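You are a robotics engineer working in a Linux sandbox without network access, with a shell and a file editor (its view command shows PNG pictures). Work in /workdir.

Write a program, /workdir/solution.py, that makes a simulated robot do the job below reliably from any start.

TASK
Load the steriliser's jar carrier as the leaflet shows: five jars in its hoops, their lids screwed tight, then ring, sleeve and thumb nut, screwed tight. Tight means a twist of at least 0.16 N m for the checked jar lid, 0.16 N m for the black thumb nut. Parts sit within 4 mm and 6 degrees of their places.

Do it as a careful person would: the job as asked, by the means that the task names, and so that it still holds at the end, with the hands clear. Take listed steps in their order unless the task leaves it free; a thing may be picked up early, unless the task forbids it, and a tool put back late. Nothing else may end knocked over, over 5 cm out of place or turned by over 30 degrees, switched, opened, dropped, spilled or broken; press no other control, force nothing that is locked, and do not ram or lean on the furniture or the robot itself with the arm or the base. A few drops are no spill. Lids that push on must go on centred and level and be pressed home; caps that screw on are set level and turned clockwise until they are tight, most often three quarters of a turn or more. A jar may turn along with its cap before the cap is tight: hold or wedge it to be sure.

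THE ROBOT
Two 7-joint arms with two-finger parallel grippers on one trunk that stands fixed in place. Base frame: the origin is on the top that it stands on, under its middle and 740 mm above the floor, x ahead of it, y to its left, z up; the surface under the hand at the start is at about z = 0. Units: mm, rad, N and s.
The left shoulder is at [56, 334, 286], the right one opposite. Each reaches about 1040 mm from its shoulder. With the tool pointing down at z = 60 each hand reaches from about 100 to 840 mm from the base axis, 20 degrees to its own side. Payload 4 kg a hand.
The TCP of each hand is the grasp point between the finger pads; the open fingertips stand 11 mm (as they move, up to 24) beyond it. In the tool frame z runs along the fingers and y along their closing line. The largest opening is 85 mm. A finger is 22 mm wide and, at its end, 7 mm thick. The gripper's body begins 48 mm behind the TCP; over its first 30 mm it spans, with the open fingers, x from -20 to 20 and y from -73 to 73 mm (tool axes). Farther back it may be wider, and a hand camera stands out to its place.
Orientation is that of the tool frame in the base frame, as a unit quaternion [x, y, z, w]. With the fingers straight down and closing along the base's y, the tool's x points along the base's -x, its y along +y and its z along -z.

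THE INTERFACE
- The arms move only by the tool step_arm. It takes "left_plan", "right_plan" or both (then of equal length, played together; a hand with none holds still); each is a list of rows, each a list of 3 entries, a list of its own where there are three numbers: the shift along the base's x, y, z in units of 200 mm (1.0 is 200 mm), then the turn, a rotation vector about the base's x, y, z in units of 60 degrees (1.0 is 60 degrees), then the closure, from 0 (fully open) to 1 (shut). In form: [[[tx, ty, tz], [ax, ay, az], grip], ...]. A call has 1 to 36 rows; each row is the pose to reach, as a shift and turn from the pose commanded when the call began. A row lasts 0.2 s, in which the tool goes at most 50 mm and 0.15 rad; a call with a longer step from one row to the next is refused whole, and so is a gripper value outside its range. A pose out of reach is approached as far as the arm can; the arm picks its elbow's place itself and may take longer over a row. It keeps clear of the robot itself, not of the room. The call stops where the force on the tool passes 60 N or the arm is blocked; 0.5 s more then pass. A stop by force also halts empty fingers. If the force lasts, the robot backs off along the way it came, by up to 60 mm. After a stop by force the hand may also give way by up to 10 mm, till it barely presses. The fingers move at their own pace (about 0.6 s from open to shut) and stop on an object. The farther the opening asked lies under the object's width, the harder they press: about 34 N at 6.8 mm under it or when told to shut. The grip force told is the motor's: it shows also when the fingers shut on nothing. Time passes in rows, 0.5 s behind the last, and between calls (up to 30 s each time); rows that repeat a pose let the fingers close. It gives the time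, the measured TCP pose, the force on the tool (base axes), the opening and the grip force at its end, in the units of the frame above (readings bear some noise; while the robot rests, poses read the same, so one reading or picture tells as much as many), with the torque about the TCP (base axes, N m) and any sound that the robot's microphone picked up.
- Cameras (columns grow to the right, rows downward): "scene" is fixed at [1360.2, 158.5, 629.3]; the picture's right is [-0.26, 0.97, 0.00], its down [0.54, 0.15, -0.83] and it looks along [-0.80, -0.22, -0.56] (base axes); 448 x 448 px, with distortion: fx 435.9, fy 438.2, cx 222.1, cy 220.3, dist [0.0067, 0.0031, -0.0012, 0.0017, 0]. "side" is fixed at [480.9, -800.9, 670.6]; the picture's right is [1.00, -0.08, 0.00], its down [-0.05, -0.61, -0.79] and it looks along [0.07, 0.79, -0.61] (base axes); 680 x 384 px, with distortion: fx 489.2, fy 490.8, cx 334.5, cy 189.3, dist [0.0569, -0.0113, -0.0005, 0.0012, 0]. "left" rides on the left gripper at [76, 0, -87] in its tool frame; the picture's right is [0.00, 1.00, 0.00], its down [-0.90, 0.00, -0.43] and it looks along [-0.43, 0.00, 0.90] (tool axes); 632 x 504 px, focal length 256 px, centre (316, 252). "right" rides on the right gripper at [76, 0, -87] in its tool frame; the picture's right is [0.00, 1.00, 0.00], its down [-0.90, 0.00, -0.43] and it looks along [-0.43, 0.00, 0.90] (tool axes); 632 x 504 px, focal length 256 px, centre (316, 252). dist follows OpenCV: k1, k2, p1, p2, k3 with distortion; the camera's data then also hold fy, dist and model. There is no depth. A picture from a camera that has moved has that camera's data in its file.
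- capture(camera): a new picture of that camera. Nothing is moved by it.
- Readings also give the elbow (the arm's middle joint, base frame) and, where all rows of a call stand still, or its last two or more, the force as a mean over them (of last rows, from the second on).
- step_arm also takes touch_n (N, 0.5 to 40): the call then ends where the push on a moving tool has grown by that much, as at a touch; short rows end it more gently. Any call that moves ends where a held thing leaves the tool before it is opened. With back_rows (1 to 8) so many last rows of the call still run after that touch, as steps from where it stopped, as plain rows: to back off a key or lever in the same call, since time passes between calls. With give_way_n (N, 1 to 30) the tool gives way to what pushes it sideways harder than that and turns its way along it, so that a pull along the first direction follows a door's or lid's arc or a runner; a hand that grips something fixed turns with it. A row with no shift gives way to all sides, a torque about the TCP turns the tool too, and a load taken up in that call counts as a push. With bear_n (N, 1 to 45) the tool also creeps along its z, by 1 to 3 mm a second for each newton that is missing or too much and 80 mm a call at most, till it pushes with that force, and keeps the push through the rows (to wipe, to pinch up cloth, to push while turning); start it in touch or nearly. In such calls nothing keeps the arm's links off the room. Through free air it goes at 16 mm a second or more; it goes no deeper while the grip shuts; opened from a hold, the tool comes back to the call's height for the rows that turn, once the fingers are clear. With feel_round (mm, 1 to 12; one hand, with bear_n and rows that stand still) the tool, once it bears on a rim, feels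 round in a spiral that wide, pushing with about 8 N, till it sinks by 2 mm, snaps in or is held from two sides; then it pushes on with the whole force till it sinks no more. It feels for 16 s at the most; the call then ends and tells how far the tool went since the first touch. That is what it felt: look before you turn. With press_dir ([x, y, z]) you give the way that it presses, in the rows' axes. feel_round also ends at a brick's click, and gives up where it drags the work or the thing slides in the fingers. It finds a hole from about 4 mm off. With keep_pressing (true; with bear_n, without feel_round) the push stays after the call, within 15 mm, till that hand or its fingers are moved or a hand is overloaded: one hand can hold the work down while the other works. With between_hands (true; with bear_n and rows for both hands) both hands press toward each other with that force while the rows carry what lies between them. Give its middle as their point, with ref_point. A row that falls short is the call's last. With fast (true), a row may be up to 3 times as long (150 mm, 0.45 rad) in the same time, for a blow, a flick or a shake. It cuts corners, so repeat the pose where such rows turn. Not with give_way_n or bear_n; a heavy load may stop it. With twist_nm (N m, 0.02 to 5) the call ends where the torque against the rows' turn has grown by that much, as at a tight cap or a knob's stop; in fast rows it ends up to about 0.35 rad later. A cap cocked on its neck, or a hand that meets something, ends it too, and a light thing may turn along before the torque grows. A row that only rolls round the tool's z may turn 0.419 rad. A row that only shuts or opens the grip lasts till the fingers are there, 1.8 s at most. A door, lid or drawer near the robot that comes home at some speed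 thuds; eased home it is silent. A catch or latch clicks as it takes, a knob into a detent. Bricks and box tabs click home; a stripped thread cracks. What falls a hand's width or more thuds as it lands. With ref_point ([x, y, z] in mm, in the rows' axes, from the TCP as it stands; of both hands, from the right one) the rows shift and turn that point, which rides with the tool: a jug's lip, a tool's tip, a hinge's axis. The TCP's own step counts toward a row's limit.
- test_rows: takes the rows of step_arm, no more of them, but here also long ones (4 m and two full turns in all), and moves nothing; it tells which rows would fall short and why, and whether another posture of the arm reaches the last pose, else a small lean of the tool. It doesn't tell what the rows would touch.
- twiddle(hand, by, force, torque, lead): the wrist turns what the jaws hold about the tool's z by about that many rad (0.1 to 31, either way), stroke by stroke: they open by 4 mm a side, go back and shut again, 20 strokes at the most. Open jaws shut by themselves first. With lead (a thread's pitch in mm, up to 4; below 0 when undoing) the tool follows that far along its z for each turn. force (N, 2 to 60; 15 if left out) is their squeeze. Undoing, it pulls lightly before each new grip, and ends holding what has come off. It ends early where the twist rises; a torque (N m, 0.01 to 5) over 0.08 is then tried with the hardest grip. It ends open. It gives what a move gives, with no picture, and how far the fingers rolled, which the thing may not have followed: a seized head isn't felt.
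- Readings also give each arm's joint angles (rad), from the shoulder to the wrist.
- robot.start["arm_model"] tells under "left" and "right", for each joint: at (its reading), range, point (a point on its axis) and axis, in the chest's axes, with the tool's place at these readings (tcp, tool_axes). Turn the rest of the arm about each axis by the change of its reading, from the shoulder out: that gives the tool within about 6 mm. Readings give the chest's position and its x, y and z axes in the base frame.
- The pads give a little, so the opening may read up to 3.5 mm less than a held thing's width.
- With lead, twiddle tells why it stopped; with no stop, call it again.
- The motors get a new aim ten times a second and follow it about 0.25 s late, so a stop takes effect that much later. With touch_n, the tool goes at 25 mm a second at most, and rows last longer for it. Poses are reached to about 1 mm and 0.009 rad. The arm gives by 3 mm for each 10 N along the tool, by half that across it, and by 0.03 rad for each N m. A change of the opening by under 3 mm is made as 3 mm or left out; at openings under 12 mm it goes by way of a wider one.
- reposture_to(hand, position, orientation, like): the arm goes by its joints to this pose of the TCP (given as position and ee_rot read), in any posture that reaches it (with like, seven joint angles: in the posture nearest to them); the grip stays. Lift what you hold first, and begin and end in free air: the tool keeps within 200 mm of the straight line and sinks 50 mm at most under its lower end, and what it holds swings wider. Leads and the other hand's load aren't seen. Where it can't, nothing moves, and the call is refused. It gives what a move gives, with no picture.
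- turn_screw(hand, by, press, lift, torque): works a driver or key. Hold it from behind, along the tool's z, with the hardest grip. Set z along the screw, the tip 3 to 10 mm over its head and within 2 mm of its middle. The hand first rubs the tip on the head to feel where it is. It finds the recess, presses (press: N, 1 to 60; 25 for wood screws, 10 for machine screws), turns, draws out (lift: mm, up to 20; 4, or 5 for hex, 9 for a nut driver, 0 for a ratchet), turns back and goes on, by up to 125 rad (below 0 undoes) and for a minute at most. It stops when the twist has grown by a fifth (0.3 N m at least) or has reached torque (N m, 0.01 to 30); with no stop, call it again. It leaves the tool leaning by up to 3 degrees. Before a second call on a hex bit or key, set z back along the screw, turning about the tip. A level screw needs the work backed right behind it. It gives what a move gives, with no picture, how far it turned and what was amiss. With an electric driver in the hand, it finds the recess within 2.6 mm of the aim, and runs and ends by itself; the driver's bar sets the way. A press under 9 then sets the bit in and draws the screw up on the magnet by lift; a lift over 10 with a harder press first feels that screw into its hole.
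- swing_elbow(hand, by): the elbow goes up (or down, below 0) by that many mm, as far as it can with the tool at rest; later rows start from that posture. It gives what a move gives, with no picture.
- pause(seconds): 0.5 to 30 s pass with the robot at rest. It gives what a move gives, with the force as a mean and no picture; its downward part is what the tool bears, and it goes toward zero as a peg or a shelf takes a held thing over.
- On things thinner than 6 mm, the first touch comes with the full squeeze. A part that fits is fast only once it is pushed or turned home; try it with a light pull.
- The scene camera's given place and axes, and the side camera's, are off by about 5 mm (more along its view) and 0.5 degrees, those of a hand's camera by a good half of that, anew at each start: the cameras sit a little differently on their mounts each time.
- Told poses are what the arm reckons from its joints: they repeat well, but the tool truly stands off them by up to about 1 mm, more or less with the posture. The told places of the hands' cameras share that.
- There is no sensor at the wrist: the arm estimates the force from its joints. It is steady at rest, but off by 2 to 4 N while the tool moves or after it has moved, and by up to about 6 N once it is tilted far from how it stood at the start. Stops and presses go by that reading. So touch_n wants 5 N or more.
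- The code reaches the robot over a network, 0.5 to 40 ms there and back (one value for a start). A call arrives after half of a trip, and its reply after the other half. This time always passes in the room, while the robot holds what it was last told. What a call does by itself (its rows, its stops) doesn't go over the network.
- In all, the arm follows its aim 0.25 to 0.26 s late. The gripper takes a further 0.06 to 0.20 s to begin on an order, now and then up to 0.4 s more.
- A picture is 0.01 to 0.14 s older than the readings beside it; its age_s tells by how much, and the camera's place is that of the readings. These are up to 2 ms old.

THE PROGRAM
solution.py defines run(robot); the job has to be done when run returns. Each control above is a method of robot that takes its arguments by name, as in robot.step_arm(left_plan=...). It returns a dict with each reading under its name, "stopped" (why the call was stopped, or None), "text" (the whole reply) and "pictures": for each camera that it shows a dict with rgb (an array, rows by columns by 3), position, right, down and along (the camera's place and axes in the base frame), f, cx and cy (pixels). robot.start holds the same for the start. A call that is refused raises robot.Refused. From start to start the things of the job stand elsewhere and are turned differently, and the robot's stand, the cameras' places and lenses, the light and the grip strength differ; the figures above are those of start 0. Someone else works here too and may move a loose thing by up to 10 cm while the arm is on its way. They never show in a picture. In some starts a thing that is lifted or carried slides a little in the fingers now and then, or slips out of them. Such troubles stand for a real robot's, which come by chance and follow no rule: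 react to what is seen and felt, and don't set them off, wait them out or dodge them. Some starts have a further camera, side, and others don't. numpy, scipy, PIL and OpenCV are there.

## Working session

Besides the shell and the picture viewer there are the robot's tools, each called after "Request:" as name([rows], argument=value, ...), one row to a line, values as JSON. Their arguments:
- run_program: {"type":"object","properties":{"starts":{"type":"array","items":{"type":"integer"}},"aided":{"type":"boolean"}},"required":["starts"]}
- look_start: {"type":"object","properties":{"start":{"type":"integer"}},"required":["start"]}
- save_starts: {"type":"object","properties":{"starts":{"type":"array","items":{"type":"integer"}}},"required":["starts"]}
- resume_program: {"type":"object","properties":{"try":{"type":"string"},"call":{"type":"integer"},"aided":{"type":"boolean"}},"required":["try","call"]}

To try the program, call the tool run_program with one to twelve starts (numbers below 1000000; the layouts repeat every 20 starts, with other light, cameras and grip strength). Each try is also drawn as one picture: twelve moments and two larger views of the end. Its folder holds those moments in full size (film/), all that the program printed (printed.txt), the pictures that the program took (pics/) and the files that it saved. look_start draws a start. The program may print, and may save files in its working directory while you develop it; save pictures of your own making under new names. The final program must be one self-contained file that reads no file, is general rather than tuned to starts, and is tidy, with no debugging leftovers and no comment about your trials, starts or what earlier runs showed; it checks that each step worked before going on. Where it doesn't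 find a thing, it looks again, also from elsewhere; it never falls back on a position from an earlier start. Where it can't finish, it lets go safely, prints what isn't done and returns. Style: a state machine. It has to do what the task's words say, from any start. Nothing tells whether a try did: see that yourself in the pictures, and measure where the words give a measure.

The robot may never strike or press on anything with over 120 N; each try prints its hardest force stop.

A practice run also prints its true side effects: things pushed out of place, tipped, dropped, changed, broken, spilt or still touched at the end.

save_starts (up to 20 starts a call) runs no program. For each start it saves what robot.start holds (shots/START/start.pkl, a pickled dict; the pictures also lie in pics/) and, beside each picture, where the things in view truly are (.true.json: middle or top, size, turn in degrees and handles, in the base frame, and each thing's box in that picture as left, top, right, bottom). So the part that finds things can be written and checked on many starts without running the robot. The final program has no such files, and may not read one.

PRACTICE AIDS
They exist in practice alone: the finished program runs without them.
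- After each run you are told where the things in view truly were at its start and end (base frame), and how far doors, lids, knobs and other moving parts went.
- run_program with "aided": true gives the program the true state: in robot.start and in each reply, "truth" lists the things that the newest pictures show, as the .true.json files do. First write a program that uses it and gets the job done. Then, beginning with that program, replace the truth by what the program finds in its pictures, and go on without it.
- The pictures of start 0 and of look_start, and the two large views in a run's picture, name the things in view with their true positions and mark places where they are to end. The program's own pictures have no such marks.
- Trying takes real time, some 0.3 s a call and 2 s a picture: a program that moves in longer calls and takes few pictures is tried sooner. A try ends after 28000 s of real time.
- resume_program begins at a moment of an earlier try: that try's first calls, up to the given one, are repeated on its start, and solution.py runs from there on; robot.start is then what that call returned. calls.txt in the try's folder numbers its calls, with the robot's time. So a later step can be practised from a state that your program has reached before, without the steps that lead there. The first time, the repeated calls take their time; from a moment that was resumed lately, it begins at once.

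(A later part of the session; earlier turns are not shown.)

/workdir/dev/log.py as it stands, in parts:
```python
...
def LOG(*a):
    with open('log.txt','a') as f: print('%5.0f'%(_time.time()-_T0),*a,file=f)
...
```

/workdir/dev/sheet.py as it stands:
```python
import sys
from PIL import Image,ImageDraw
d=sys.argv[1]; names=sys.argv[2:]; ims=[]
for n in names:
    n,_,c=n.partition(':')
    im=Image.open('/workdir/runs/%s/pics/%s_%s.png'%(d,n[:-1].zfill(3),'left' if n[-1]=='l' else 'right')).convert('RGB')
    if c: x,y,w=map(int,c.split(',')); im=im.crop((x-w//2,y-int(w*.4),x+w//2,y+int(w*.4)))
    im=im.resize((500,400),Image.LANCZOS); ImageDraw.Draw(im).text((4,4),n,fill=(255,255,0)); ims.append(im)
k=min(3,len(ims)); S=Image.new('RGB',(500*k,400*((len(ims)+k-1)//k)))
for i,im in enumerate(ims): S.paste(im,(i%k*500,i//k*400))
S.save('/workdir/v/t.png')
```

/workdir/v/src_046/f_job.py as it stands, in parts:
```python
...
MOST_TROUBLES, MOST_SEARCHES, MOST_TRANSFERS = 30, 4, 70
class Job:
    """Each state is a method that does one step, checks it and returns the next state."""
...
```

View /workdir/v/t.png

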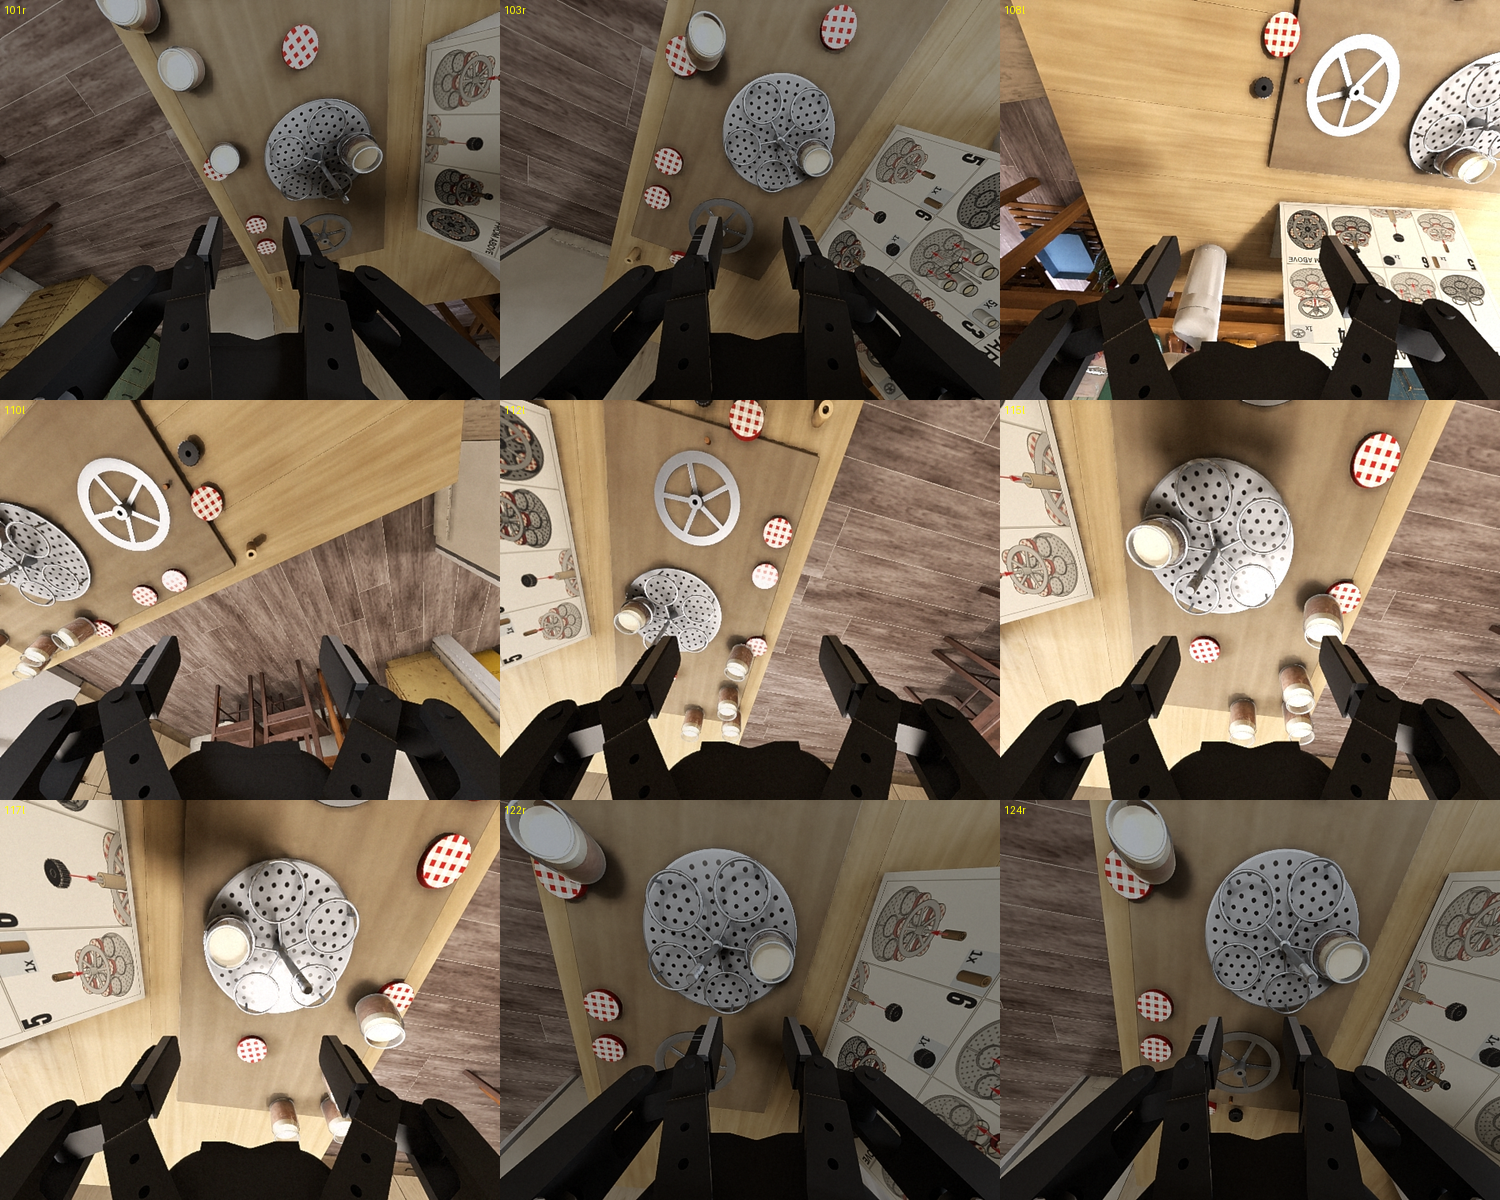

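```bash
cd /workdir && python3 dev/sheet.py 046_start306 127r 134r 136r 143r 145r 93r:385,225,140; cat src/d_find.py
```

```text
# ---------------------------------------------------------------- the round parts, known by their outlines

NEAR, FAR, SIDE = range(3)
FINE, MEDIUM, COARSE = 0.7, 1.4, None


class Outline:
    """The edges of a round part.

    Each is given as (NEAR or FAR arc, or SIDE lines; height above the foot, or its span; radius; the end from
    which alone it shows, or 0; how light, redness and yellowness typically step outwards; how plain it is).
    """

    def __init__(self, look, density):
        rows, (size, height) = [], SIZES[look.split()[-1]]
        for arc, z, radius, end, *weights in EDGES[look]:
            low, high = z if arc == SIDE else (z, z)
            count = max(int((high - low if arc == SIDE else 3.2 * radius) * density / size), 4)
            for t in (np.arange(count) + 0.5) / count:
                level = low + (high - low) * t - height / 2
                if arc == SIDE:
                    rows += [(level, radius, 0, way, 0, 0, way * (high - low) / count, end, *weights)
                             for way in (-1, 1)]
                elif arc == NEAR:
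                    rows += [(level, radius, 0, 2 * t - 1, 0, 2 / count, 0, end, *weights)]
                else:
                    rows += [(level, radius, 2 * np.pi * t, 1 - 2 * t, 2 * np.pi / count, -2 / count, 0, end, *weights)]
        self.table = np.array(rows, np.float32).T
        self.weights = self.table[8:]

    def pieces(self, view, centres, axes):
        """Points and tangents in the camera's axes, for many poses at once."""
        level, radius, angle, by_limb, sweep, sweep_by_limb, rise, end = self.table[:8]
        place, frame = view.camera()
        centres, axes = ((centres - place) @ frame).astype(np.float32), (axes @ frame).astype(np.float32)
        above = -(centres * axes).sum(1, keepdims=True)
        facing = -centres - above * axes + np.float32(1e-3)
        away = np.linalg.norm(facing, axis=1, keepdims=True)
        facing /= away
        centres, axes, facing, beside = (a.T[..., None] for a in (centres, axes, facing, np.cross(axes, facing)))
        limb = np.arccos(np.minimum(radius / away, 1))
        angle = angle + by_limb * limb
        cos, sin = radius * np.cos(angle), radius * np.sin(angle)
        tangents = (cos * beside - sin * facing) * (sweep + sweep_by_limb * limb) + rise * axes * (limb > 0)
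        return centres + level * axes + cos * facing + sin * beside, tangents * ((above - level) * end >= 0)


EDGES = {
    "jar": [(NEAR, 66, 23.5, 0, 1.1, -.8, -.9, .6), (FAR, 66, 23.5, 1, 1.1, -1.1, -1.1, .8),
            (FAR, 66, 20.4, 1, -.5, .6, .7, .3), (FAR, 51.5, 23.5, 1, .8, -.4, -.3, .4),
            (NEAR, 44.2, 24.6, 0, 1.2, -1, -.4, .7), (NEAR, 3.5, 24.5, 0, -.4, .7, .4, .3),
            (NEAR, 2.5, 27, 0, 1, -.8, -.8, .8), (SIDE, (3, 51), 27.2, 0, .2, -.4, -.5, .5)],
    "lying jar": [(NEAR, 66, 23.4, 0, -.1, .4, .6, .4), (FAR, 66, 23.5, 1, .6, -.6, -.7, .7),
                  (NEAR, 52, 23.5, 0, -.5, .4, .4, .3), (NEAR, 44.2, 24.4, 0, .8, -.7, -.5, .5),
                  (NEAR, 4.5, 22.7, 0, .7, -.2, -.3, .4), (FAR, 4.5, 23, -1, .6, -.9, -.6, .4),
                  (NEAR, 1.5, 26.3, 0, .4, -.5, -.5, .3), (SIDE, (3, 51), 27.2, 0, .2, -.3, -.5, .7),
                  (SIDE, (6, 44), 24.7, 0, 0, .6, -.1, .3), (SIDE, (57, 66), 23.3, 0, -.7, .4, 0, .4)],
    "lid": [(NEAR, 10.4, 25.9, 1, 1.2, -1, -.5, .7), (FAR, 10.4, 25.9, 1, 1, -.4, -1.1, .6),
            (NEAR, .7, 26.2, 1, -.5, 1, -.6, .6), (SIDE, (0, 10.5), 26.5, 0, 0, .6, -.7, .3),
            (NEAR, 10.4, 26, -1, .5, -1.3, .9, .8), (NEAR, 0, 26.6, -1, -.7, -.3, .5, .4),
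            (FAR, 0, 25.8, -1, .4, -1.1, 1, .5), (FAR, 0, 23.9, -1, 1.1, -.6, .5, .5)],
    "sleeve": [(NEAR, 39.5, 4.4, 1, -1.2, .7, -.1, .8), (FAR, 39.5, 4.4, 1, -1.1, .7, 0, .7),
               (NEAR, 40, 10, 0, 1, -.8, -.7, .7), (FAR, 40, 10.1, 1, .9, -.5, -.2, .7),
               (NEAR, 0, 9.7, 0, -.4, .7, .6, .5), (SIDE, (0, 40), 9.8, 0, -.1, .4, .4, .5)],
    "lying sleeve": [(NEAR, 40, 10, 0, -.9, .6, 0, .6), (FAR, 40, 10, 1, -.4, .5, .3, .3),
                     (NEAR, 0, 10, 0, .9, -.6, 0, .6), (FAR, 0, 10, -1, .4, -.5, -.3, .3),
                     (SIDE, (0, 40), 9.8, 0, .8, -.1, .3, .5)],
    "nut": [(NEAR, 17.2, 3.9, 1, -1.2, -.4, -.5, .8), (FAR, 17.2, 3.9, 1, -1.2, -.2, -.4, .7),
            (NEAR, 16.5, 15.2, 0, .3, -.7, -.7, .3), (FAR, 16, 15.2, 1, -.7, -.7, -.8, .6),
            (NEAR, 1.5, 15, 0, -.6, -.3, -.4, .3), (SIDE, (0, 17), 15.3, 0, -.7, -.5, -.6, .5)],
    "ring": [(NEAR, 22.3, 4, 1, -1.2, .3, .2, .8), (FAR, 22.3, 4, 1, -1.2, .3, .2, .8),
             (NEAR, 22, 11, 1, 1, -.6, -.5, .6), (FAR, 22, 11.3, 1, .8, -.8, -.8, .5),
             (NEAR, 3.3, 57.4, 1, -1.1, 1, 1, .7), (FAR, 3.3, 57.4, 1, -1, 1, 1, .7),
             (NEAR, 3.3, 74.2, 1, 1.1, -1.1, -1.1, .9), (FAR, 3.3, 74.2, 1, 1.1, -1.1, -1.1, .8)]}
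OUTLINES = {(look, fine): Outline(look, 8 if fine else 2.2) for look in EDGES for fine in (False, True)}


def agreement(look, sights, centres, axes, scale=FINE):
    """How well the pictures show a part's edges for each pose: about one where it is, zero elsewhere."""
    outline = OUTLINES[look, scale == FINE]
    total, usual = np.zeros(len(centres)), np.full(len(centres), 30.0)
    for view, seen in sights:
        pixels = view.project(centres)
        near = np.flatnonzero((np.abs(pixels / view.middle - 1) < 1.15).all(1))
        if len(near):
            found, length = view.along_edges(*outline.pieces(view, centres[near], axes[near]), scale, seen)
            total[near] += sum((edge * length) @ weight for edge, weight in zip(found, outline.weights))
            usual[near] += length @ (outline.weights ** 2).sum(0)
    return total / usual


def freedom(shifts=(), turns=()):
    """The ways in which a pose may vary, each as long as it is likely to."""
    return np.array([np.r_[shift, 0, 0, 0] for shift in shifts] + [np.r_[0, 0, 0, turn] for turn in turns])


def fit(thing, sights, ways, scale=FINE, rounds=12, count=120):
    """The pose near the thing's that agrees best with the pictures, and how well."""
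    def poses(tries):
        change = tries @ ways
        return thing.centre + change[:, :3], Rotation.from_rotvec(change[:, 3:]).apply(thing.axis)

    def score(tries):
        return agreement(thing.look, sights, *poses(tries), scale) - 0.002 * (tries ** 2).sum(1)

    best, value = climb(score, np.zeros(len(ways)), np.ones(len(ways)), rounds, count)
    centres, axes = poses(best[None])
    return Thing(thing.kind, centres[0], axes[0], thing.spin), value


def refit(thing, sights, ways):
    """Fits to blurred edges first and then to sharp ones."""
    rounds = 4 + len(ways)
    return fit(fit(thing, sights, ways, MEDIUM, rounds, 80)[0], sights, 0.45 * ways, FINE, rounds, 80)


def in_sight(view, thing, others):
    """Where the picture shows neither the gripper nor anything that stands in front of the thing."""
    lens = view.camera()[0]
    return view.beside([other for other in others if norm(other.top - lens) < norm(thing.top - lens) - 12])


# ---------------------------------------------------------------- straight edges: board, leaflet, spokes

def stitches(corners, weights, spacing):
    """Points and tangents along the lines from corner to corner, and how the edge there looks."""
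    rows = []
    for a, b in zip(np.array(corners, float), np.array(corners[1:], float)):
        count = int(norm(b - a) / spacing) + 1
        rows += [np.r_[a + (b - a) * (k + 0.5) / count, (b - a) / count, weights] for k in range(count)]
    return np.array(rows, np.float32).T


BOARD_EDGES = stitches([(*(BOARD_HALF - 1) * signs, BOARD_TOP) for signs in
                        ((-1, -1), (1, -1), (1, 1), (-1, 1), (-1, -1))], (-.3, -.1, -.55, .55), 22)
LEAFLET_EDGES = stitches([(-210, 38, 265), (-210, -95, 3), (210, -95, 3), (210, 38, 265)], (1, -1.1, -1.1, .8), 18)
SPOKE_EDGES = np.hstack([stitches([rot(k * FIFTH * UP) @ (x, 3.6 * side, 0) for x in (17, 54)[::-side]],
                                  (1, -1, -1, .7), 6) for k in range(5) for side in (-1, 1)])


def line_agreement(edges, sights, places, yaws, scale):
    """How well the pictures show these edges for each place and turn about the vertical."""
    turns = Rotation.from_rotvec(np.outer(yaws, UP)).as_matrix()
    total, usual = 0, 100
    for view, seen in sights:
        lens, frame = view.camera()
        local = (frame.T @ turns).astype(np.float32)
        points = local @ edges[:3] + ((places - lens) @ frame).astype(np.float32)[..., None]
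        found, length = view.along_edges(*(a.transpose(1, 0, 2) for a in (points, local @ edges[3:6])), scale, seen)
        total = total + sum((edge * length) @ weight for edge, weight in zip(found, edges[6:]))
        usual = usual + length @ (edges[6:] ** 2).sum(0)
    return total / np.sqrt(usual) / np.sqrt(len(sights))


def search_flat(edges, views, centre, yaws, alongs, acrosses):
    """The board or the leaflet: first the line it stands along, then its place on that line."""
    sights = [(view, view.clear) for view in views]

    def score(tries, scale=MEDIUM):
        at = complex(*centre[:2]) + (tries[:, 0] + 1j * tries[:, 1]) * np.exp(1j * tries[:, 2])
        return line_agreement(edges, sights, np.column_stack([at.real, at.imag, 0 * at.real]), tries[:, 2], scale)

    def better(start):
        tries = start + np.outer(alongs, (1, 0, 0))
        rough, _ = climb(score, tries[score(tries).argmax()], (8, 4, 0.02), 6, 64)
        return climb(lambda tries: score(tries, FINE), rough, (2, 1.5, 0.005), 6, 64)

    tries = np.stack(np.meshgrid([0.0], acrosses, yaws), -1).reshape(-1, 3)
    (along, side, yaw), value = max(map(better, peaks(tries * (1, 1, 300), score(tries), 20, 5) / (1, 1, 300)),
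                                    key=lambda result: result[1])
    return Flat(*(centre + rot(yaw * UP) @ (along, side, 0))[:2], yaw), value


def peaks(places, values, apart, count):
    """The best places, each at some distance from the better ones."""
    kept, values = [], values.copy()
    while len(kept) < count and values.max() > -np.inf:
        kept.append(places[values.argmax()])
        values[np.linalg.norm(places[:, :3] - kept[-1][:3], axis=1) < apart] = -np.inf
    return np.array(kept)


def find_furniture(world, views):
    """Finds the board under the carrier and the leaflet behind it."""
    board, sure = search_flat(BOARD_EDGES, views, world.carrier.centre, np.arange(0, np.pi, 0.015),
                              np.arange(-250, 251, 5.0), np.arange(-90, 91, 5.0))
    if heading(board.yaw + np.pi / 2) @ board.centre > 0:
        board.yaw -= np.pi
    leaflet, surer = search_flat(LEAFLET_EDGES, views, board.to_base((0, 330, 0)),
                                 board.yaw + np.arange(-0.5, 0.5, 0.018), np.arange(-300, 301, 5.0),
                                 np.arange(-100, 140, 4.0))
    if sure < 6.5 or surer < 11.5:
        raise Trouble("the board or the leaflet could not be made out")
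    world.board, world.leaflet, world.pegs = board, leaflet, [board.to_base((320, 10, 0))]


def spokes_turn(ring, sights):
    """The ring's turn about the vertical."""
    yaws = np.arange(0, FIFTH, 0.01)
    places = np.tile(ring.foot + UP * RING_THICKNESS, (len(yaws), 1))
    return float(yaws[line_agreement(SPOKE_EDGES, sights, places, yaws, FINE).argmax()])


# ---------------------------------------------------------------- looking for parts

AXES = np.eye(3)


def astride(world, kind, places):
    """Centres and axes of a flat part that leans from the table on the board's edge."""
    radius, height = SIZES[kind]
    local = world.board.to_local(places)[:, :2]
    beyond = np.abs(local) - BOARD_HALF
    out = np.maximum(beyond, 0) + 1e-3 * (beyond == beyond.max(1, keepdims=True))
    away = np.linalg.norm(out, axis=1)
    out = np.pad(np.sign(local) * out / away[:, None], ((0, 0), (0, 1))) @ rot(world.board.yaw * UP).T
    tilt = np.full(len(places), 0.4)
    for _ in range(4):
        tilt = np.arctan2(BOARD_TOP, away - height / 2 * np.sin(tilt) + radius * np.cos(tilt))
    sin, cos = np.sin(tilt)[:, None], np.cos(tilt)[:, None]
    return places * (1, 1, 0) + UP * (radius * sin + height / 2 * cos), UP * cos + out * sin


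def lying_poses(kind, feet, slope, sweep):
    """Centres and axes of a long part that lies over these places, with its top end raised by slope."""
    radius, height = SIZES[kind]
    axes = np.array([math.cos(slope) * heading(a) + math.sin(slope) * UP for a in np.arange(0, sweep, np.pi / 9)])
    centres = feet + UP * (radius * math.cos(slope) + height / 2 * math.sin(abs(slope)))
    return np.repeat(centres, len(axes), axis=0), np.tile(axes, (len(feet), 1))


def resting_poses(world, look, places):
    """Centres and axes that a part may have at these places, on the table, on the board or on the board's edge."""
    kind = look.split()[-1]
    radius, height = SIZES[kind]
    inside = -box_distance(world.board.to_local(places)[:, :2], BOARD_HALF)
    floor = places + np.outer(inside > 0, UP * BOARD_TOP)
    edge = places[(inside < 2) & (inside > -max(radius, height / 2))]
    if look == kind:
        poses = [(floor + UP * height / 2, np.tile(UP, (len(places), 1)))]
    else:
        poses = [lying_poses(kind, floor, 0, 2 * np.pi if kind == "jar" else np.pi)]
    if kind in ("lid", "nut"):
        poses.append(astride(world, kind, edge))
    if kind == "lid":
        poses += [(centres, -axes) for centres, axes in poses]
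    poses += [lying_poses(kind, edge, slope, 2 * np.pi)
              for slope in {"sleeve": [0.45], "lying jar": [0.26, -0.26]}.get(look, [])]
    return tuple(np.vstack(column) for column in zip(*poses))


def at_rest(world, thing, sights):
    """The best fit among the poses near the thing's in which it would plainly rest, and how well it fits."""
    inside, results = world.within_board(thing.centre), []
    for floor in {BOARD_TOP * (inside > margin) for margin in (-4, 4)}:
        if thing.lying:
            lying = Thing(thing.kind, at_height(thing.centre, floor + thing.radius), at_height(thing.axis, 0))
            results.append(refit(lying, sights, freedom(AXES[:2] * 1.5, [UP * 0.03])))
        else:
            results.append(refit(thing.levelled(floor), sights, freedom(AXES[:2] * 2.5)))
    if thing.kind == "lid" and -thing.radius < inside < 3:
        def poses(tries):
            centres, axes = astride(world, thing.kind, np.pad(tries, ((0, 0), (0, 1))))
            return centres, thing.sense * axes

        best, value = climb(lambda tries: agreement(thing.look, sights, *poses(tries)), thing.centre[:2], (2, 2), 7, 64)
        results.append((Thing(thing.kind, *(column[0] for column in poses(best[None]))), value))
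    return max(results, key=lambda result: result[1])


def on_its_collar(world, nut, sights):
    """The best fit near a leaning nut's pose in which its collar touches the ground, and how well it fits."""
    floor = world.floor(nut.foot + COLLAR_RADIUS * unit(at_height(nut.axis, 0)))
< truncated lines 276-300 >
...part to the views, and tells how well it fits; it leans only where that shows clearly."""
    sights = sights_of(thing, views, others)
    if not sights:
        return thing, 0.0
    give = 0.07 if thing.kind in ("lid", "nut") or thing.leaning else 0.02
    if thing.lying:
        ways = freedom(AXES * vec(3, 3, 1), [UP * 0.12, across(thing.axis)[0] * give])
    else:
        ways = freedom(AXES * vec(2.5, 2.5, 1.5), np.array(across(thing.axis)) * give)
    thing, _ = fit(thing, sights, ways, COARSE, 7, 80)
    thing, value = refit(thing, sights, freedom(AXES * 1.3, np.array(across(thing.axis)) * 1.3 * give))
    if thing.kind == "nut":
        thing, value = on_its_collar(world, thing, sights)
    resting, resting_value = at_rest(world, thing, sights)
    size = max(thing.radius, thing.height / 2)
    on_edge = -size - 3 < world.within_board(thing.centre) < 5
    propped = any(gap(thing.centre, centre) < size + radius + 2 for centre, radius in footprints(world, others))
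    share = 0.96 if on_edge and thing.leaning and thing.kind != "lid" else 0.76 if on_edge or propped else 0.6
    if resting_value > share * value:
        thing, value = resting, resting_value
    if thing.kind == "ring":
        thing.spin = spokes_turn(thing, sights)
    return thing, value


def footprints(world, things):
    """Middle and radius of the carrier and of these things."""
    return [(world.carrier.centre, PLATE_RADIUS)] + [(thing.centre, thing.radius) for thing in things]


def candidates(world, look, views, count, others, places):
    """Fits of parts that look like this at the likeliest of the places, each with how well it fits."""
    kind = look.split()[-1]
    centres, axes = resting_poses(world, look, places)
    sights = [(view, view.clear) for view in views]
    values = np.concatenate([agreement(look, sights, centres[i:i + 4000], axes[i:i + 4000], COARSE)
                             for i in range(0, len(centres), 4000)])
    guesses = [Thing(kind, pose[:3], pose[3:])
               for pose in peaks(np.hstack([centres, axes]), values, 0.8 * SIZES[kind][0] + 6, count)]
    if look == "lying jar":
        guesses += [Thing(kind, guess.centre + shift * guess.axis, -guess.axis) for guess in guesses
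                    for shift in (-6, 6)]
    return [settle(world, guess, views, others) for guess in guesses]


def free_places(world, kind, step, others, near=None):
    """A grid of places on and beside the board, or near a thing, that nothing else takes up."""
    half = (540, 290) if near is None else (14, 14)
    places = np.stack(np.meshgrid(*(np.arange(-h, h, step) for h in half), [0.0]), -1).reshape(-1, 3)
    places = world.board.to_base(places + (0, 20, 0)) if near is None else places + at_height(near.centre, 0)
    free = (world.leaflet_distance(places + UP * 10) > 0) & (places[:, 0] > 40)
    for centre, radius in footprints(world, others):
        free &= np.linalg.norm(places[:, :2] - centre[:2], axis=1) > radius + 0.5 * min(SIZES[kind])
    return places[free]


def search_parts(world, kind, views, count, others, near=None):
    """Up to count loose parts of a kind, the surest first; near tells where one is believed to be."""
    fits, kept = [], []
    least = {False: 0.52, True: 0.66 if near is None else 0.58}
    for look, coarser in (kind, 1.0), ("lying " + kind, 1.4):
        places = free_places(world, kind, coarser * (3 if SIZES[kind][0] < 20 else 4), others, near)
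        if look in EDGES and len(places) and sum(value > 0.82 for _, value in fits) < count:
            fits = candidates(world, look, views, count + (3 if near is None else 1), others, places) + fits
    if near is not None:
        fits.append(settle(world, near, views, others))
    for thing, value in sorted(fits, key=lambda result: least[result[0].lying] - result[1]):
        if value > least[thing.lying] and all(gap(thing.centre, other.centre) > 1.3 * other.radius for other in kept):
            kept.append(thing)
    return kept[:count]


def stray_lid(world, views, others):
    """A lid that rests on or against something, at any tilt, looked for where most views show red; or None."""
    places = np.stack(np.meshgrid(np.arange(-540, 540, 8), np.arange(-270, 310, 8), np.arange(12, 112, 8)), -1)
    places = world.board.to_base(places.reshape(-1, 3))
    places = places[world.leaflet_distance(places) > 5]
    lids = [other for other in others if other.kind == "lid"]
    redness = sum(sample(view.redness() * view.beside(lids), *view.project(places).T[..., None]) for view in views)
    axes = Rotation.random(150, random_state=0).apply(UP)
    around = np.array(list(itertools.product((-7, 0, 7), repeat=3)))
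    fits = []
    for place in peaks(places, redness[:, 0], 25, 5):
        centres, tried = np.repeat(place + around, len(axes), axis=0), np.tile(axes, (len(around), 1))
        values = agreement("lid", sights_of(Thing("lid", place), views, others), centres, tried, COARSE)
        fits += [settle(world, Thing("lid", centres[i], tried[i]), views, others) for i in np.argsort(-values)[:3]]
    lid, value = max(fits, key=lambda result: result[1])
    return lid if value > 0.6 and all(norm(lid.centre - other.centre) > 20 for other in lids) else None


def measure_fitted(world, thing, views, turns=()):
    """Fits a part that sits in the carrier to the views, level unless turns are allowed; tells how well it fits."""
    sights = sights_of(thing, views, [other for other in world.fitted()
                                      if other.kind != "ring" and gap(other.centre, thing.centre) > 12])
    if not sights:
        return thing, 0.0
    level = Thing(thing.kind, thing.centre, UP, thing.spin)
    found, value = refit(level, sights, freedom(AXES * vec(1.6, 1.6, 1.2), turns))
    if thing.kind == "ring":
        found.spin = spokes_turn(found, sights)
    return found, value


def skin(held):
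    """Points on a held thing's top and on the side that faces the lens, from its middle, in the tool frame."""
    points = []
    for centre, axis, radius, half in held.cylinders():
        points += [circle(centre + half * axis, axis, r, int(4 * r))
                   for r in np.arange(radius + 1, max(radius - 17, 2), -1.3)]
        rim = circle(0, axis, radius, int(4 * radius))
        rim = rim[rim @ (LENS - centre) > 1.3 * radius ** 2]
        points += [centre + z * axis + rim for z in np.arange(-half - 1, half, 1.6)]
    return np.vstack(points) - held.centre


def measure_held(held, before, now):
    """A thing between the pads, by a picture from when it was gripped and a new one, and how surely it is seen.

    It counts as slid only where that shows clearly. Glass changes with what is behind it, so its outline counts too.
    """
    points, pivot, (p, R) = skin(held), vec(0, 0.02, 0), now.tool_pose()

    def looks(view, tries, scale):
        turns = Rotation.from_rotvec(tries[:, 3:] * pivot).as_matrix()
        u, v = np.moveaxis(view.on_tool(held.centre + tries[:, None, :3] + points @ turns.transpose(0, 2, 1)), -1, 0)
        return np.dstack([sample(maps, u, v) for maps in view.edges(scale)]) * sample(view.clear, u, v)[..., None]

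    def score(tries, scale=FINE):
        a, b = looks(before, np.zeros((1, 4)), scale), looks(now, tries, scale)
        likeness = (a * b).sum((1, 2)) / np.sqrt((a * a).sum() * (b * b).sum((1, 2)) + 1e-6)
        if held.kind == "jar":
            centres, axes = held.centre + tries[:, :3], Rotation.from_rotvec(tries[:, 3:] * pivot).apply(held.axis)
            likeness += 0.4 * agreement("jar", [(now, now.clear)], p + centres @ R.T, axes @ R.T, scale)
        return likeness - 0.003 * np.abs(tries[:, 3])

    tries = [(x, 0, z, 0) for x in np.arange(-21, 22, 1.5) for z in np.arange(-12, 15, 1.5)]
    tries = np.array(tries + [(x, 0, z, turn) for x in (-3, -1.5, 0, 1.5, 3) for z in (-3, -1.5, 0, 1.5, 3)
                              for turn in (-12, -9, -6, -3, 3, 6, 9, 12)])
    starts = peaks(tries[:, [0, 2, 3]], score(tries, MEDIUM), 4, 3)
    best, value = max((climb(score, (x, 0, z, turn), (1, 0.4, 1, 1.5), 8, 48) for x, z, turn in starts),
                      key=lambda result: result[1])
    unmoved = float(score(np.zeros((1, 4)))[0])
    if value < unmoved + 0.08:
        return held, unmoved
    turn = rot(best[3] * pivot)
    return held.moved(turn, held.centre - turn @ held.centre + best[:3]), value


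# ---------------------------------------------------------------- keeping the picture of the table up to date

def uppermost(world):
    return world.of("ring", True) or [world.in_slot("lid", jar.slot) or jar for jar in world.of("jar", True)]


def carriers_under_parts(world, views, hiding):
    """The likeliest places of a carrier whose plate is mostly hidden, by the uppermost parts in it."""
    parts, old, sights = uppermost(world), world.carrier, [(view, view.beside(hiding)) for view in views]
    offsets, maps = np.arange(-208, 209, 4.0), {}
    places = old.centre + np.stack(np.meshgrid(offsets, offsets, [0.0]), -1).reshape(-1, 3)
    for kind, z in {part.kind: part.centre[2] for part in parts}.items():
        values = agreement(kind, sights, places + UP * z, np.tile(UP, (len(places), 1)), COARSE)
        maps[kind] = values.reshape(len(offsets), -1).astype(np.float32)
    tries = np.stack(np.meshgrid(*[np.arange(-140, 141, 2.0)] * 2, np.arange(-0.6, 0.61, 0.05)), -1).reshape(-1, 3)
    values = -0.05 * np.abs(tries[:, 2])
    for part in parts:
        at = tries[:, :1] + 1j * tries[:, 1:2] + np.exp(1j * tries[:, 2:]) * complex(*(part.centre - old.centre)[:2])
        values += sample(maps[part.kind], (at.real - offsets[0]) / 4, (at.imag - offsets[0]) / 4)[:, 0]
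    for x, y, turn in peaks(tries, values, 20, 2):
        if parts[0].kind == "ring":
            found = measure_fitted(world, Thing("ring", parts[0].centre + (x, y, 0)), views)[0]
            yield Flat(*found.centre[:2], found.spin - world.ring_turn(parts[0]))
        else:
            yield Flat(old.centre[0] + x, old.centre[1] + y, old.yaw + turn)


def hole_matches(world, views, hiding=()):
    """The carrier as each view shows it near where it is believed to be, and how surely."""
    matches = [match_holes(view, world.carrier, 6, 0.06, world.fitted() + list(hiding))[:2] for view in views]
    return [flat for flat, _ in matches], vec(*(sureness for _, sureness in matches))


def carrier_shows(world, views, hiding=()):
    """Whether the carrier is seen where it is believed to be, by its holes or by the uppermost parts in it."""
    by_holes = hole_matches(world, views, hiding)[1].max()
    if by_holes > 11:
        return True
    fits = [(part, *measure_fitted(world, part, views)) for part in uppermost(world)]
    values = [value * (gap(found.centre, part.centre) < 6) for part, found, value in fits if value]
    return bool(values) and np.mean(values) > (0.2 if by_holes > 8.5 else 0.28)


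def locate_carrier(world, views, hiding=()):
    """Finds the carrier anywhere on the table."""
    believed, guesses, tried = world.carrier, [], []
    if not world.of("ring", True):
        for carrier, _ in sorted((guess for view in views for guess in carriers_in(view, vec(480, -30, 0), 320)),
                                 key=lambda guess: -guess[1]):
            if len(guesses) < 4 and all(gap(carrier.centre, other.centre) > 5 for other in guesses):
                guesses.append(carrier)
    if uppermost(world):
        guesses += [believed, *carriers_under_parts(world, views, hiding)]
    for carrier in guesses:
        world.move_carrier(carrier)
        sureness = (hole_matches(world, views, hiding)[1] ** 2).sum()
        tried.append((carrier, sureness * carrier_shows(world, views, hiding)))
        world.move_carrier(believed or carrier)
    carrier, sureness = max(tried, key=lambda result: result[1])
    if not sureness:
        world.carrier = believed
        raise Trouble("the carrier is not found")
    world.move_carrier(carrier)


def track_carrier(world, views, hiding=()):
    """Measures the carrier where it is believed to be."""
    if not carrier_shows(world, views, hiding):
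        raise Trouble("the carrier is no longer where it was")
    flats, sureness = hole_matches(world, views, hiding)
    places, weights = [(*flat.centre[:2], flat.yaw) for flat in flats], list(np.maximum(sureness - 4.5, 0))
    for ring in world.of("ring", True):
        places.append((*measure_fitted(world, ring, views)[0].centre[:2], world.carrier.yaw))
        weights.append(8)
    if sum(weights) > 1:
        world.move_carrier(Flat(*np.average(places, 0, weights)))


def note(world, kind, slot, found):
    """Notes what was found in a slot, or with None that it is empty."""
    thing = world.in_slot(kind, slot)
    if thing is not None and found is not None:
        thing.adopt(found)
    elif thing is not None:
        world.things.remove(thing)
    elif found is not None:
        found.slot = slot
        world.things.append(found)


def read_carrier(world, views):
    """Measures the parts in the carrier, and notes any that has got into its slot or out of it unawares."""
    for slot in range(0 if world.of("ring", True) else COUNTS["jar"]):
        known = world.in_slot("lid", slot)
        jar, as_jar = measure_fitted(world, world.in_slot("jar", slot) or world.seat("jar", slot), views)
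        lid, as_lid = measure_fitted(world, known or world.seat("lid", slot), views)
        in_place = gap(lid.centre, world.hoop(slot)) < 7
        if in_place and as_lid > max(0.42 if known else 0.55, as_jar + 0.1):
            lid.centre[2] = np.clip(lid.foot[2], SCREWED_DOWN["lid"], SEATS["lid"]) + lid.height / 2
            note(world, "lid", slot, lid)
            note(world, "jar", slot, Thing("jar", at_height(lid.centre, SEATS["jar"] + jar.height / 2)))
        elif known and known.screwed:
            continue
        elif as_jar > max(0.45, as_lid * in_place + 0.1) or 0 < as_jar < 0.2 and as_lid < 0.3:
            note(world, "lid", slot, None)
            note(world, "jar", slot, jar if as_jar > 0.45 else None)
    for kind, below in ("ring", "lid"), ("sleeve", "ring"), ("nut", "sleeve"):
        thing = world.in_slot(kind, 0)
        if not world.free_slots(below) and (thing is None and not world.of(kind) or kind == "ring" and thing):
            found, value = measure_fitted(world, thing or world.seat(kind, 0), views)
            if value > 0.27 and gap(found.centre, world.carrier.centre) < 3.5:
                note(world, kind, 0, found)


def find_parts(world, views):
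    """Finds the parts that are not yet in the carrier."""
    known = world.fitted()
    for kind in "ring", "jar", "lid", "nut", "sleeve":
        if world.free_slots(kind):
            known += search_parts(world, kind, views, len(world.free_slots(kind)), known)
    while sum(thing.kind == "lid" for thing in known) < COUNTS["lid"] and (lid := stray_lid(world, views, known)):
        known.append(lid)
    world.things = known
```

View /workdir/v/t.png

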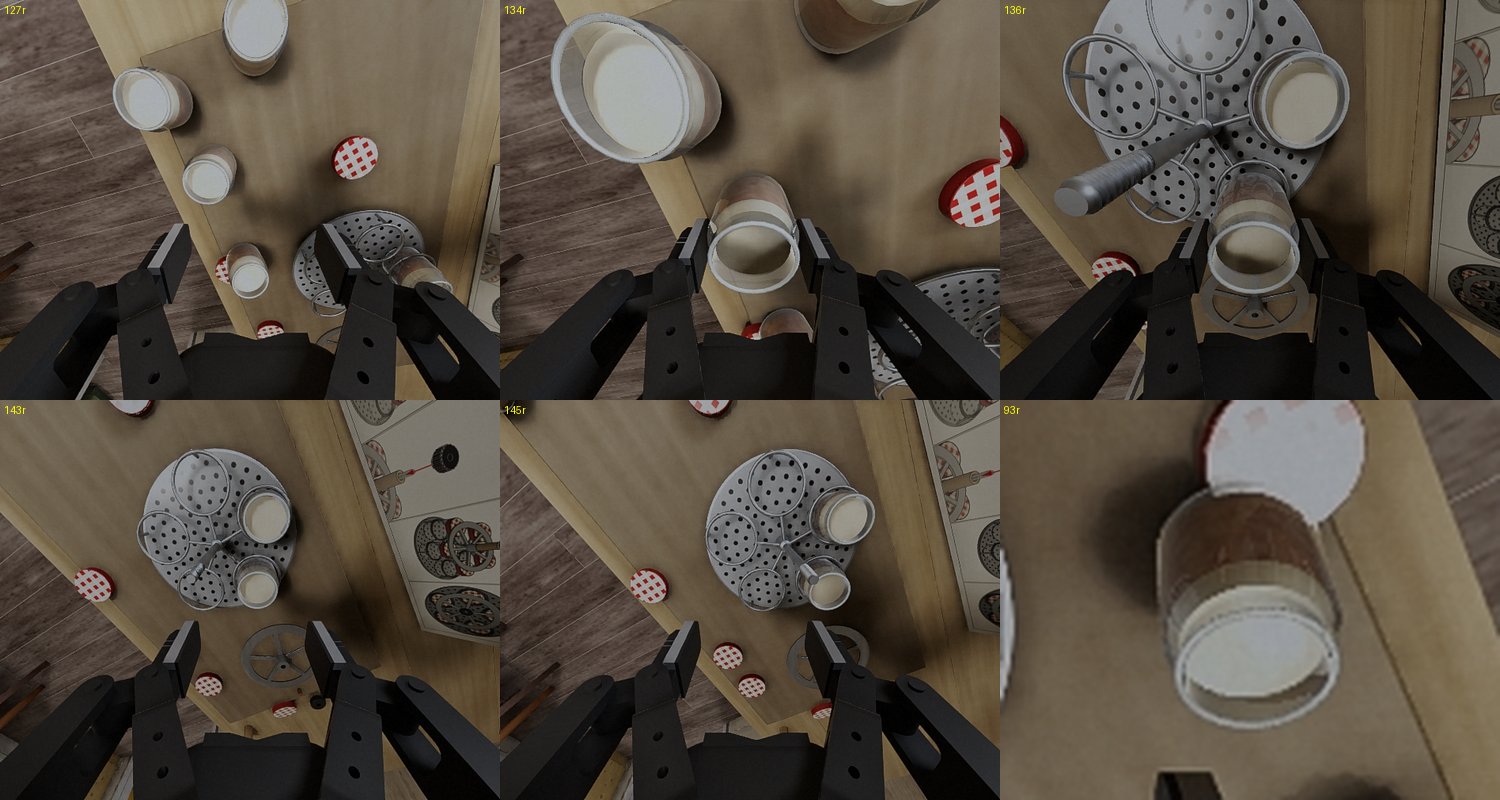

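```bash
cd /workdir && cat > /tmp/hook.py <<'E'

def RESUME(j):
    global MOST_TROUBLES; MOST_TROUBLES=2
def _stop(self):
    LOG('WORLD',self.world.things); LOG('TRUTH',[(t['k'],t['centre'],t['tilt']) for t in _TRUTH]); return None
Job.choose=_stop
E
dev/mk.sh /tmp/hook.py; cat src/c_view.py; cat dev/mounts.py; ls dev
```

```text
2539 solution.py


# ---------------------------------------------------------------- pictures

def blur(image, sigma):
    return cv2.GaussianBlur(image, (0, 0), sigma)


def sample(image, u, v):
    """The image's values at two-dimensional arrays of columns and rows; zero outside."""
    u, v = np.asarray(u, np.float32), np.asarray(v, np.float32)
    return np.concatenate([cv2.remap(image, u[i:i + 30000], v[i:i + 30000], cv2.INTER_LINEAR)
                           for i in range(0, len(u), 30000)])


class View:
    """A picture of a hand's camera; mount is that camera's offset from its told place."""

    def __init__(self, picture, mount, opening):
        self.rgb, self.mount, self.opening = np.asarray(picture["rgb"], np.float32), mount, opening
        self.told = np.array(picture["position"], float), Rotation.from_matrix(
            np.array([picture[axis] for axis in ("right", "down", "along")]).T).as_matrix()
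        self.focal, self.middle = float(picture["f"]), (float(picture["cx"]) - 0.5, float(picture["cy"]) - 0.5)
        self.edge_maps = {}
        self.clear = self.beside_fingers()

    def camera(self, mount=None):
        mount = self.mount if mount is None else mount
        return self.told[0] + self.told[1] @ mount[:3], self.told[1] @ rot(mount[3:])

    def tool_pose(self):
        R = self.told[1] @ LENS_AXES.T
        return self.told[0] - R @ LENS, R

    def pixels(self, local):
        return local[..., :2] / np.maximum(local[..., 2:], 5) * self.focal + self.middle

    def project(self, points, mount=None):
        place, axes = self.camera(mount)
        return self.pixels((points - place) @ axes)

    def shows(self, point):
        return sample(self.clear, *self.project(point)[:, None, None])[0, 0] > 0.5

    def on_tool(self, points):
        """The pixels of points that are given in the tool frame."""
        return self.pixels(((points - LENS) @ LENS_AXES - self.mount[:3]) @ rot(self.mount[3:]))

    def fill(self, image, pixels, value):
        cv2.fillConvexPoly(image, cv2.convexHull(np.clip(pixels, -4000, 4000).round().astype(np.int32)), value)

    def beside_fingers(self):
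        """One where the picture shows something else than the gripper."""
        clear = np.ones(self.rgb.shape[:2], np.float32)
        y, tip = self.opening / 2, fingertip(self.opening)
        pad = [(x, y + out, tip - back) for x in (-11.5, 11.5) for out, back in ((0, 0), (8, 0), (0, 40), (15, 38))]
        link = [(x, *yz) for x in (-20, 20) for yz in ((y + 2, tip - 40), (y + 16, tip - 38), (y + 34, tip - 52),
                                                       (4, -80), (72, -80))]
        for part in pad, link:
            for mirror in vec(1, 1, 1), vec(1, -1, 1):
                self.fill(clear, self.on_tool(part * mirror), 0)
        clear[int(0.84 * len(clear)):] = 0
        return cv2.erode(clear, np.ones((5, 5)), borderValue=0)

    def beside(self, things):
        """One where the picture shows neither the gripper nor one of these things."""
        seen, (lens, axes) = self.clear.copy(), self.camera()
        for thing in things:
            centre, axis, radius, half = thing.cylinders()[0]
            rims = np.vstack([circle(centre + end * half * axis, axis, radius + 1, 16) for end in (-1, 1)])
            if ((rims - lens) @ axes[:, 2]).min() > 20:
                self.fill(seen, self.project(rims), 0)
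        return seen

    def edges(self, scale):
        """Slopes of light, redness and yellowness, and the run of edges, relative to the contrast round about."""
        scale = scale or (1.4 if self.told[0][2] > 295 else 2.8)
        if scale not in self.edge_maps:
            red, green, blue = np.moveaxis(blur(self.rgb, scale), -1, 0)
            light = (red + green + blue) / 3
            slopes = [np.gradient(layer)[::-1] for layer in (light, (red - green) / (light + 25),
                                                             (green - blue) / (light + 25))]
            slopes[0] = [slope / (light + 25) for slope in slopes[0]]
            maps, faint = [], (0.012 / scale) ** 2
            for x, y in slopes:
                contrast = np.sqrt(blur(x * x + y * y, 2.5 * scale) + faint)
                maps += [x / contrast, y / contrast]
            x, y = np.moveaxis(slopes, 1, 0)
            contrast = blur((x * x + y * y).sum(0), 2.5 * scale) + 3 * faint
            maps += [(x * x - y * y).sum(0) / contrast / 2, (x * y).sum(0) / contrast]
            self.edge_maps[scale] = np.dstack(maps[:4]), np.dstack(maps[4:])
        return self.edge_maps[scale]

    def redness(self):
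        """How thickly the lids' red lies round each pixel."""
        red, green, blue = np.moveaxis(blur(self.rgb, 1), -1, 0)
        plainly = (red - 2 * green + blue > 0.12 * (red + green + blue) + 8).astype(np.float32)
        return blur(cv2.morphologyEx(plainly, cv2.MORPH_CLOSE, np.ones((11, 11))), 8)

    def along_edges(self, points, tangents, scale, seen):
        """The four kinds of edge across short pieces of line (camera axes first), and their length in sight."""
        depth = np.maximum(points[2], 20)
        x, y = points[0] / depth, points[1] / depth
        nx, ny = tangents[1] - y * tangents[2], x * tangents[2] - tangents[0]
        length = np.sqrt(nx * nx + ny * ny) + 1e-6
        nx, ny = nx / length, ny / length
        u, v = x * self.focal + self.middle[0], y * self.focal + self.middle[1]
        a, b = (sample(maps, u, v) for maps in self.edges(scale))
        found = (a[..., 0] * nx + a[..., 1] * ny, a[..., 2] * nx + a[..., 3] * ny, b[..., 0] * nx + b[..., 1] * ny,
                 b[..., 2] * (nx * nx - ny * ny) + b[..., 3] * 2 * nx * ny)
        return found, sample(seen, u, v) * length * self.focal / depth * (points[2] > 20)

    def from_above(self, centre, half, step, hiding):
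        """Brightness and validity of the picture, laid out on a level square."""
        offsets = np.arange(-half, half + step / 2, step)
        places = centre + np.stack(np.meshgrid(offsets, offsets, [0.0]), -1)[:, :, 0]
        u, v = np.moveaxis(self.project(places), -1, 0)
        return sample(self.rgb, u, v).mean(-1), sample(self.beside(hiding), u, v)


def climb(score, start, spread, rounds=14, count=160, seed=0):
    """Finds the highest score near start by sampling ever more closely round the best tries."""
    random, best, spread = np.random.default_rng(seed), np.array(start, float), np.array(spread, float)
    middle, shape = best, np.diag(spread)
    for _ in range(rounds):
        tries = np.vstack([best, middle, middle + random.normal(size=(count, len(best))) @ shape])
        values = score(tries)
        elite = tries[np.argsort(-values)[:count // 8]]
        best, middle = elite[0], elite.mean(0)
        covariance = 0.8 * np.cov(elite.T) + 0.2 * shape.T @ shape + np.diag((0.004 * spread) ** 2)
        shape = np.linalg.cholesky(covariance).T
    return best, float(values.max())


# ---------------------------------------------------------------- the carrier, known by the holes in its plate

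HOLES = np.array([(22 + 13.5 * k) * heading((j + k % 2 / 2) * FIFTH / (2 + k)) + UP * PLATE_TOP
                  for k in range(6) for j in range(10 + 5 * k)])


def dark_spots(view, centre, half, step, hiding=()):
    """How much each place at the plate's level looks like one of its holes, and whether it is in sight."""
    grey, seen = view.from_above(at_height(centre, PLATE_TOP), half, step, hiding)
    grey = np.log(grey + 12)
    spots = blur(grey, 4.5 / step) - blur(grey, 1.6 / step)
    seen = (blur(seen, 3 / step) > 0.9).astype(np.float32)
    return spots * seen / np.sqrt(blur(spots ** 2 * seen, 8 / step) + 0.03 ** 2), seen


def hole_places(tries):
    """The holes, as complex numbers, for tries of x, y and yaw."""
    return (tries[:, :1] + 1j * tries[:, 1:2]) + np.exp(1j * tries[:, 2:]) * (HOLES[:, 0] + 1j * HOLES[:, 1])


def match_holes(view, guess, reach, turn, hiding=()):
    """The carrier near a guess in one view, how surely it is there, and the pixels of the holes seen."""
    half = PLATE_RADIUS + reach + 15
    spots, seen = dark_spots(view, guess.centre, half, 1.0, hiding)

    def score(tries):
        at = hole_places(tries) + half * (1 + 1j)
        return sample(spots, at.real, at.imag).sum(1) / np.sqrt(sample(seen, at.real, at.imag).sum(1) + 10)

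    shifts = np.arange(-reach, reach + 0.1, 2.0)
    tries = np.stack(np.meshgrid(shifts, shifts, guess.yaw + np.arange(-turn, turn, 0.03)), -1).reshape(-1, 3)
    best, sureness = climb(score, tries[score(tries).argmax()], (1, 1, 0.015), 7, 64)
    at = hole_places(best[None])[0] + half * (1 + 1j)
    window = (np.arange(-3, 4) + 1j * np.arange(-3, 4)[:, None]).ravel()
    window = window[np.abs(window) < 3.5]
    for _ in range(4):
        weight = np.maximum(sample(spots, (at[:, None] + window).real, (at[:, None] + window).imag), 0) ** 2
        at = at + weight @ window / (weight.sum(1) + 1e-6)
    found = np.flatnonzero(weight.max(1) > 2.5)
    places = np.column_stack([at.real - half, at.imag - half, np.full(len(at), PLATE_TOP)]) + guess.centre
    return Flat(*(guess.centre[:2] + best[:2]), best[2]), sureness, (found, view.project(places[found]))


def carriers_in(view, centre, half):
    """The likeliest places of the carrier in a wide square."""
    offsets = np.hypot(*np.meshgrid(*[np.arange(-104, 105, 2.0)] * 2))
    rings = np.cos(2 * np.pi * (offsets - 22) / 13.5) * (np.abs(offsets - 55.75) < 40.5)
    fit = cv2.filter2D(dark_spots(view, centre, half, 2.0)[0], -1, rings, borderType=cv2.BORDER_CONSTANT)
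    for _ in range(3):
        row, column = np.unravel_index(fit.argmax(), fit.shape)
        cv2.circle(fit, (int(column), int(row)), 4, 0, -1)
        yield match_holes(view, Flat(centre[0] + 2 * column - half, centre[1] + 2 * row - half, 0), 4, FIFTH / 2)[:2]


def calibrate(views, carrier):
    """Corrects the mount of one hand's camera by its views of the carrier; gives the carrier as it sees it."""
    matches = [(view, *match_holes(view, carrier, 18, 0.05)) for view in views]
    matches = [(view, *holes) for view, _, sureness, holes in matches if sureness > 9]
    if len(matches) < 2:
        raise Trouble("the carrier's holes could not be made out")

    def misses(x):
        holes, slack = Flat(*x[6:9]).to_base(HOLES), x[9:].reshape(-1, 3)
        errors = [(view.project(holes[found] + off, x[:6]) - pixels).ravel()
                  for (view, found, pixels), off in zip(matches, slack)]
        errors = np.r_[np.concatenate(errors) / 0.4, slack.ravel() / 0.2]
        return np.r_[errors / (1 + errors ** 2 / 2) ** 0.25, x[:3] / vec(1.6, 1.6, 3.4), x[3:6] / 0.004]

    x = least_squares(misses, np.r_[views[0].mount, carrier.centre[:2], carrier.yaw, np.zeros(3 * len(matches))],
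                      x_scale="jac", max_nfev=40).x
    views[0].mount[:] = x[:6]
    for view in views:
        view.clear = view.beside_fingers()
    return Flat(*x[6:9])
# camera mounts of a run without log, from its first pictures
import sys,glob,json,os,numpy as np
from PIL import Image
exec(''.join(open(f).read() for f in sorted(glob.glob('/workdir/src/*.py'))))
def pics(d):
    fs=sorted(glob.glob('/workdir/runs/%s/pics/*.json'%d),key=lambda p:int(os.path.basename(p).split('_')[0]))
    return [f for f in fs if 'true' not in f and int(os.path.basename(f).split('_')[0])>0]
def view(f,mount,opening=85.):
    p=json.load(open(f)); p['rgb']=np.array(Image.open(f[:-5]+'.png').convert('RGB')); return View(p,mount,opening)
def mounts(d,first=0):
    M={'left':np.zeros(6),'right':np.zeros(6)}; w=World()
    V=[(s,view(f,M[s])) for f in pics(d)[first:first+12] for s in M if s in os.path.basename(f)]
    locate_carrier(w,[v for _,v in V[:6]])
    for s in M: w.move_carrier(calibrate([v for t,v in V if t==s],w.carrier))
    find_furniture(w,[v for _,v in V[:6]])
    return M,w,[v for _,v in V]
if __name__=='__main__':
    M,w,_=mounts(sys.argv[1]); print({k:v.round(5).tolist() for k,v in M.items()})
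b1.py
b2.py
b3.py
b4.py
c1.py
c2.py
c3.py
c4.py
c5.py
c6.py
c7.py
ck.py
common.py
crop.py
crop2.py
data.py
drops.py
ds.py
e1.py
e2.py
e3.py
ed.py
edit36.py
edit37.py
edit38.py
edit39.py
edit40.py
edit41.py
ends040.py
f1.py
final.sh
force_shift.py
h1.py
h2.py
h3.py
h4.py
h5.py
h6.py
h7.py
h8.py
h9.py
hd.py
hd2.py
hd3.py
hd4.py
hd5.py
held.py
hook.py
ins.py
ins2.py
k0.py
lean.py
lf.py
lib.py
lidev.py
log.py
m1.py
m2.py
map.py
mk.sh
mock.py
mock2.py
mont.py
mounts.py
moved.py
off.py
ov1.py
ov2.py
p1.py
p2.py
p3.py
par.sh
picmap.py
pl.py
q1.py
q2.py
q3.py
reg.py
reg2.py
rel.py
ringspin.py
rr.py
s227.py
sheet.py
sl.sh
slip.py
stop_lids.py
surv.py
sv1.py
sv2.py
sv3.py
sv4.py
t1.py
t2.py
tl.py
tm.py
tr.sh
truth.py
tw.py
undef.py
v1.py
v2.py
v3.py
x10.py
x11.py
x12.py
x13.py
x2.py
x3.py
x4.py
x5.py
x6.py
x7.py
x8.py
x9.py
xa.py
xlib.py
y1.py
```

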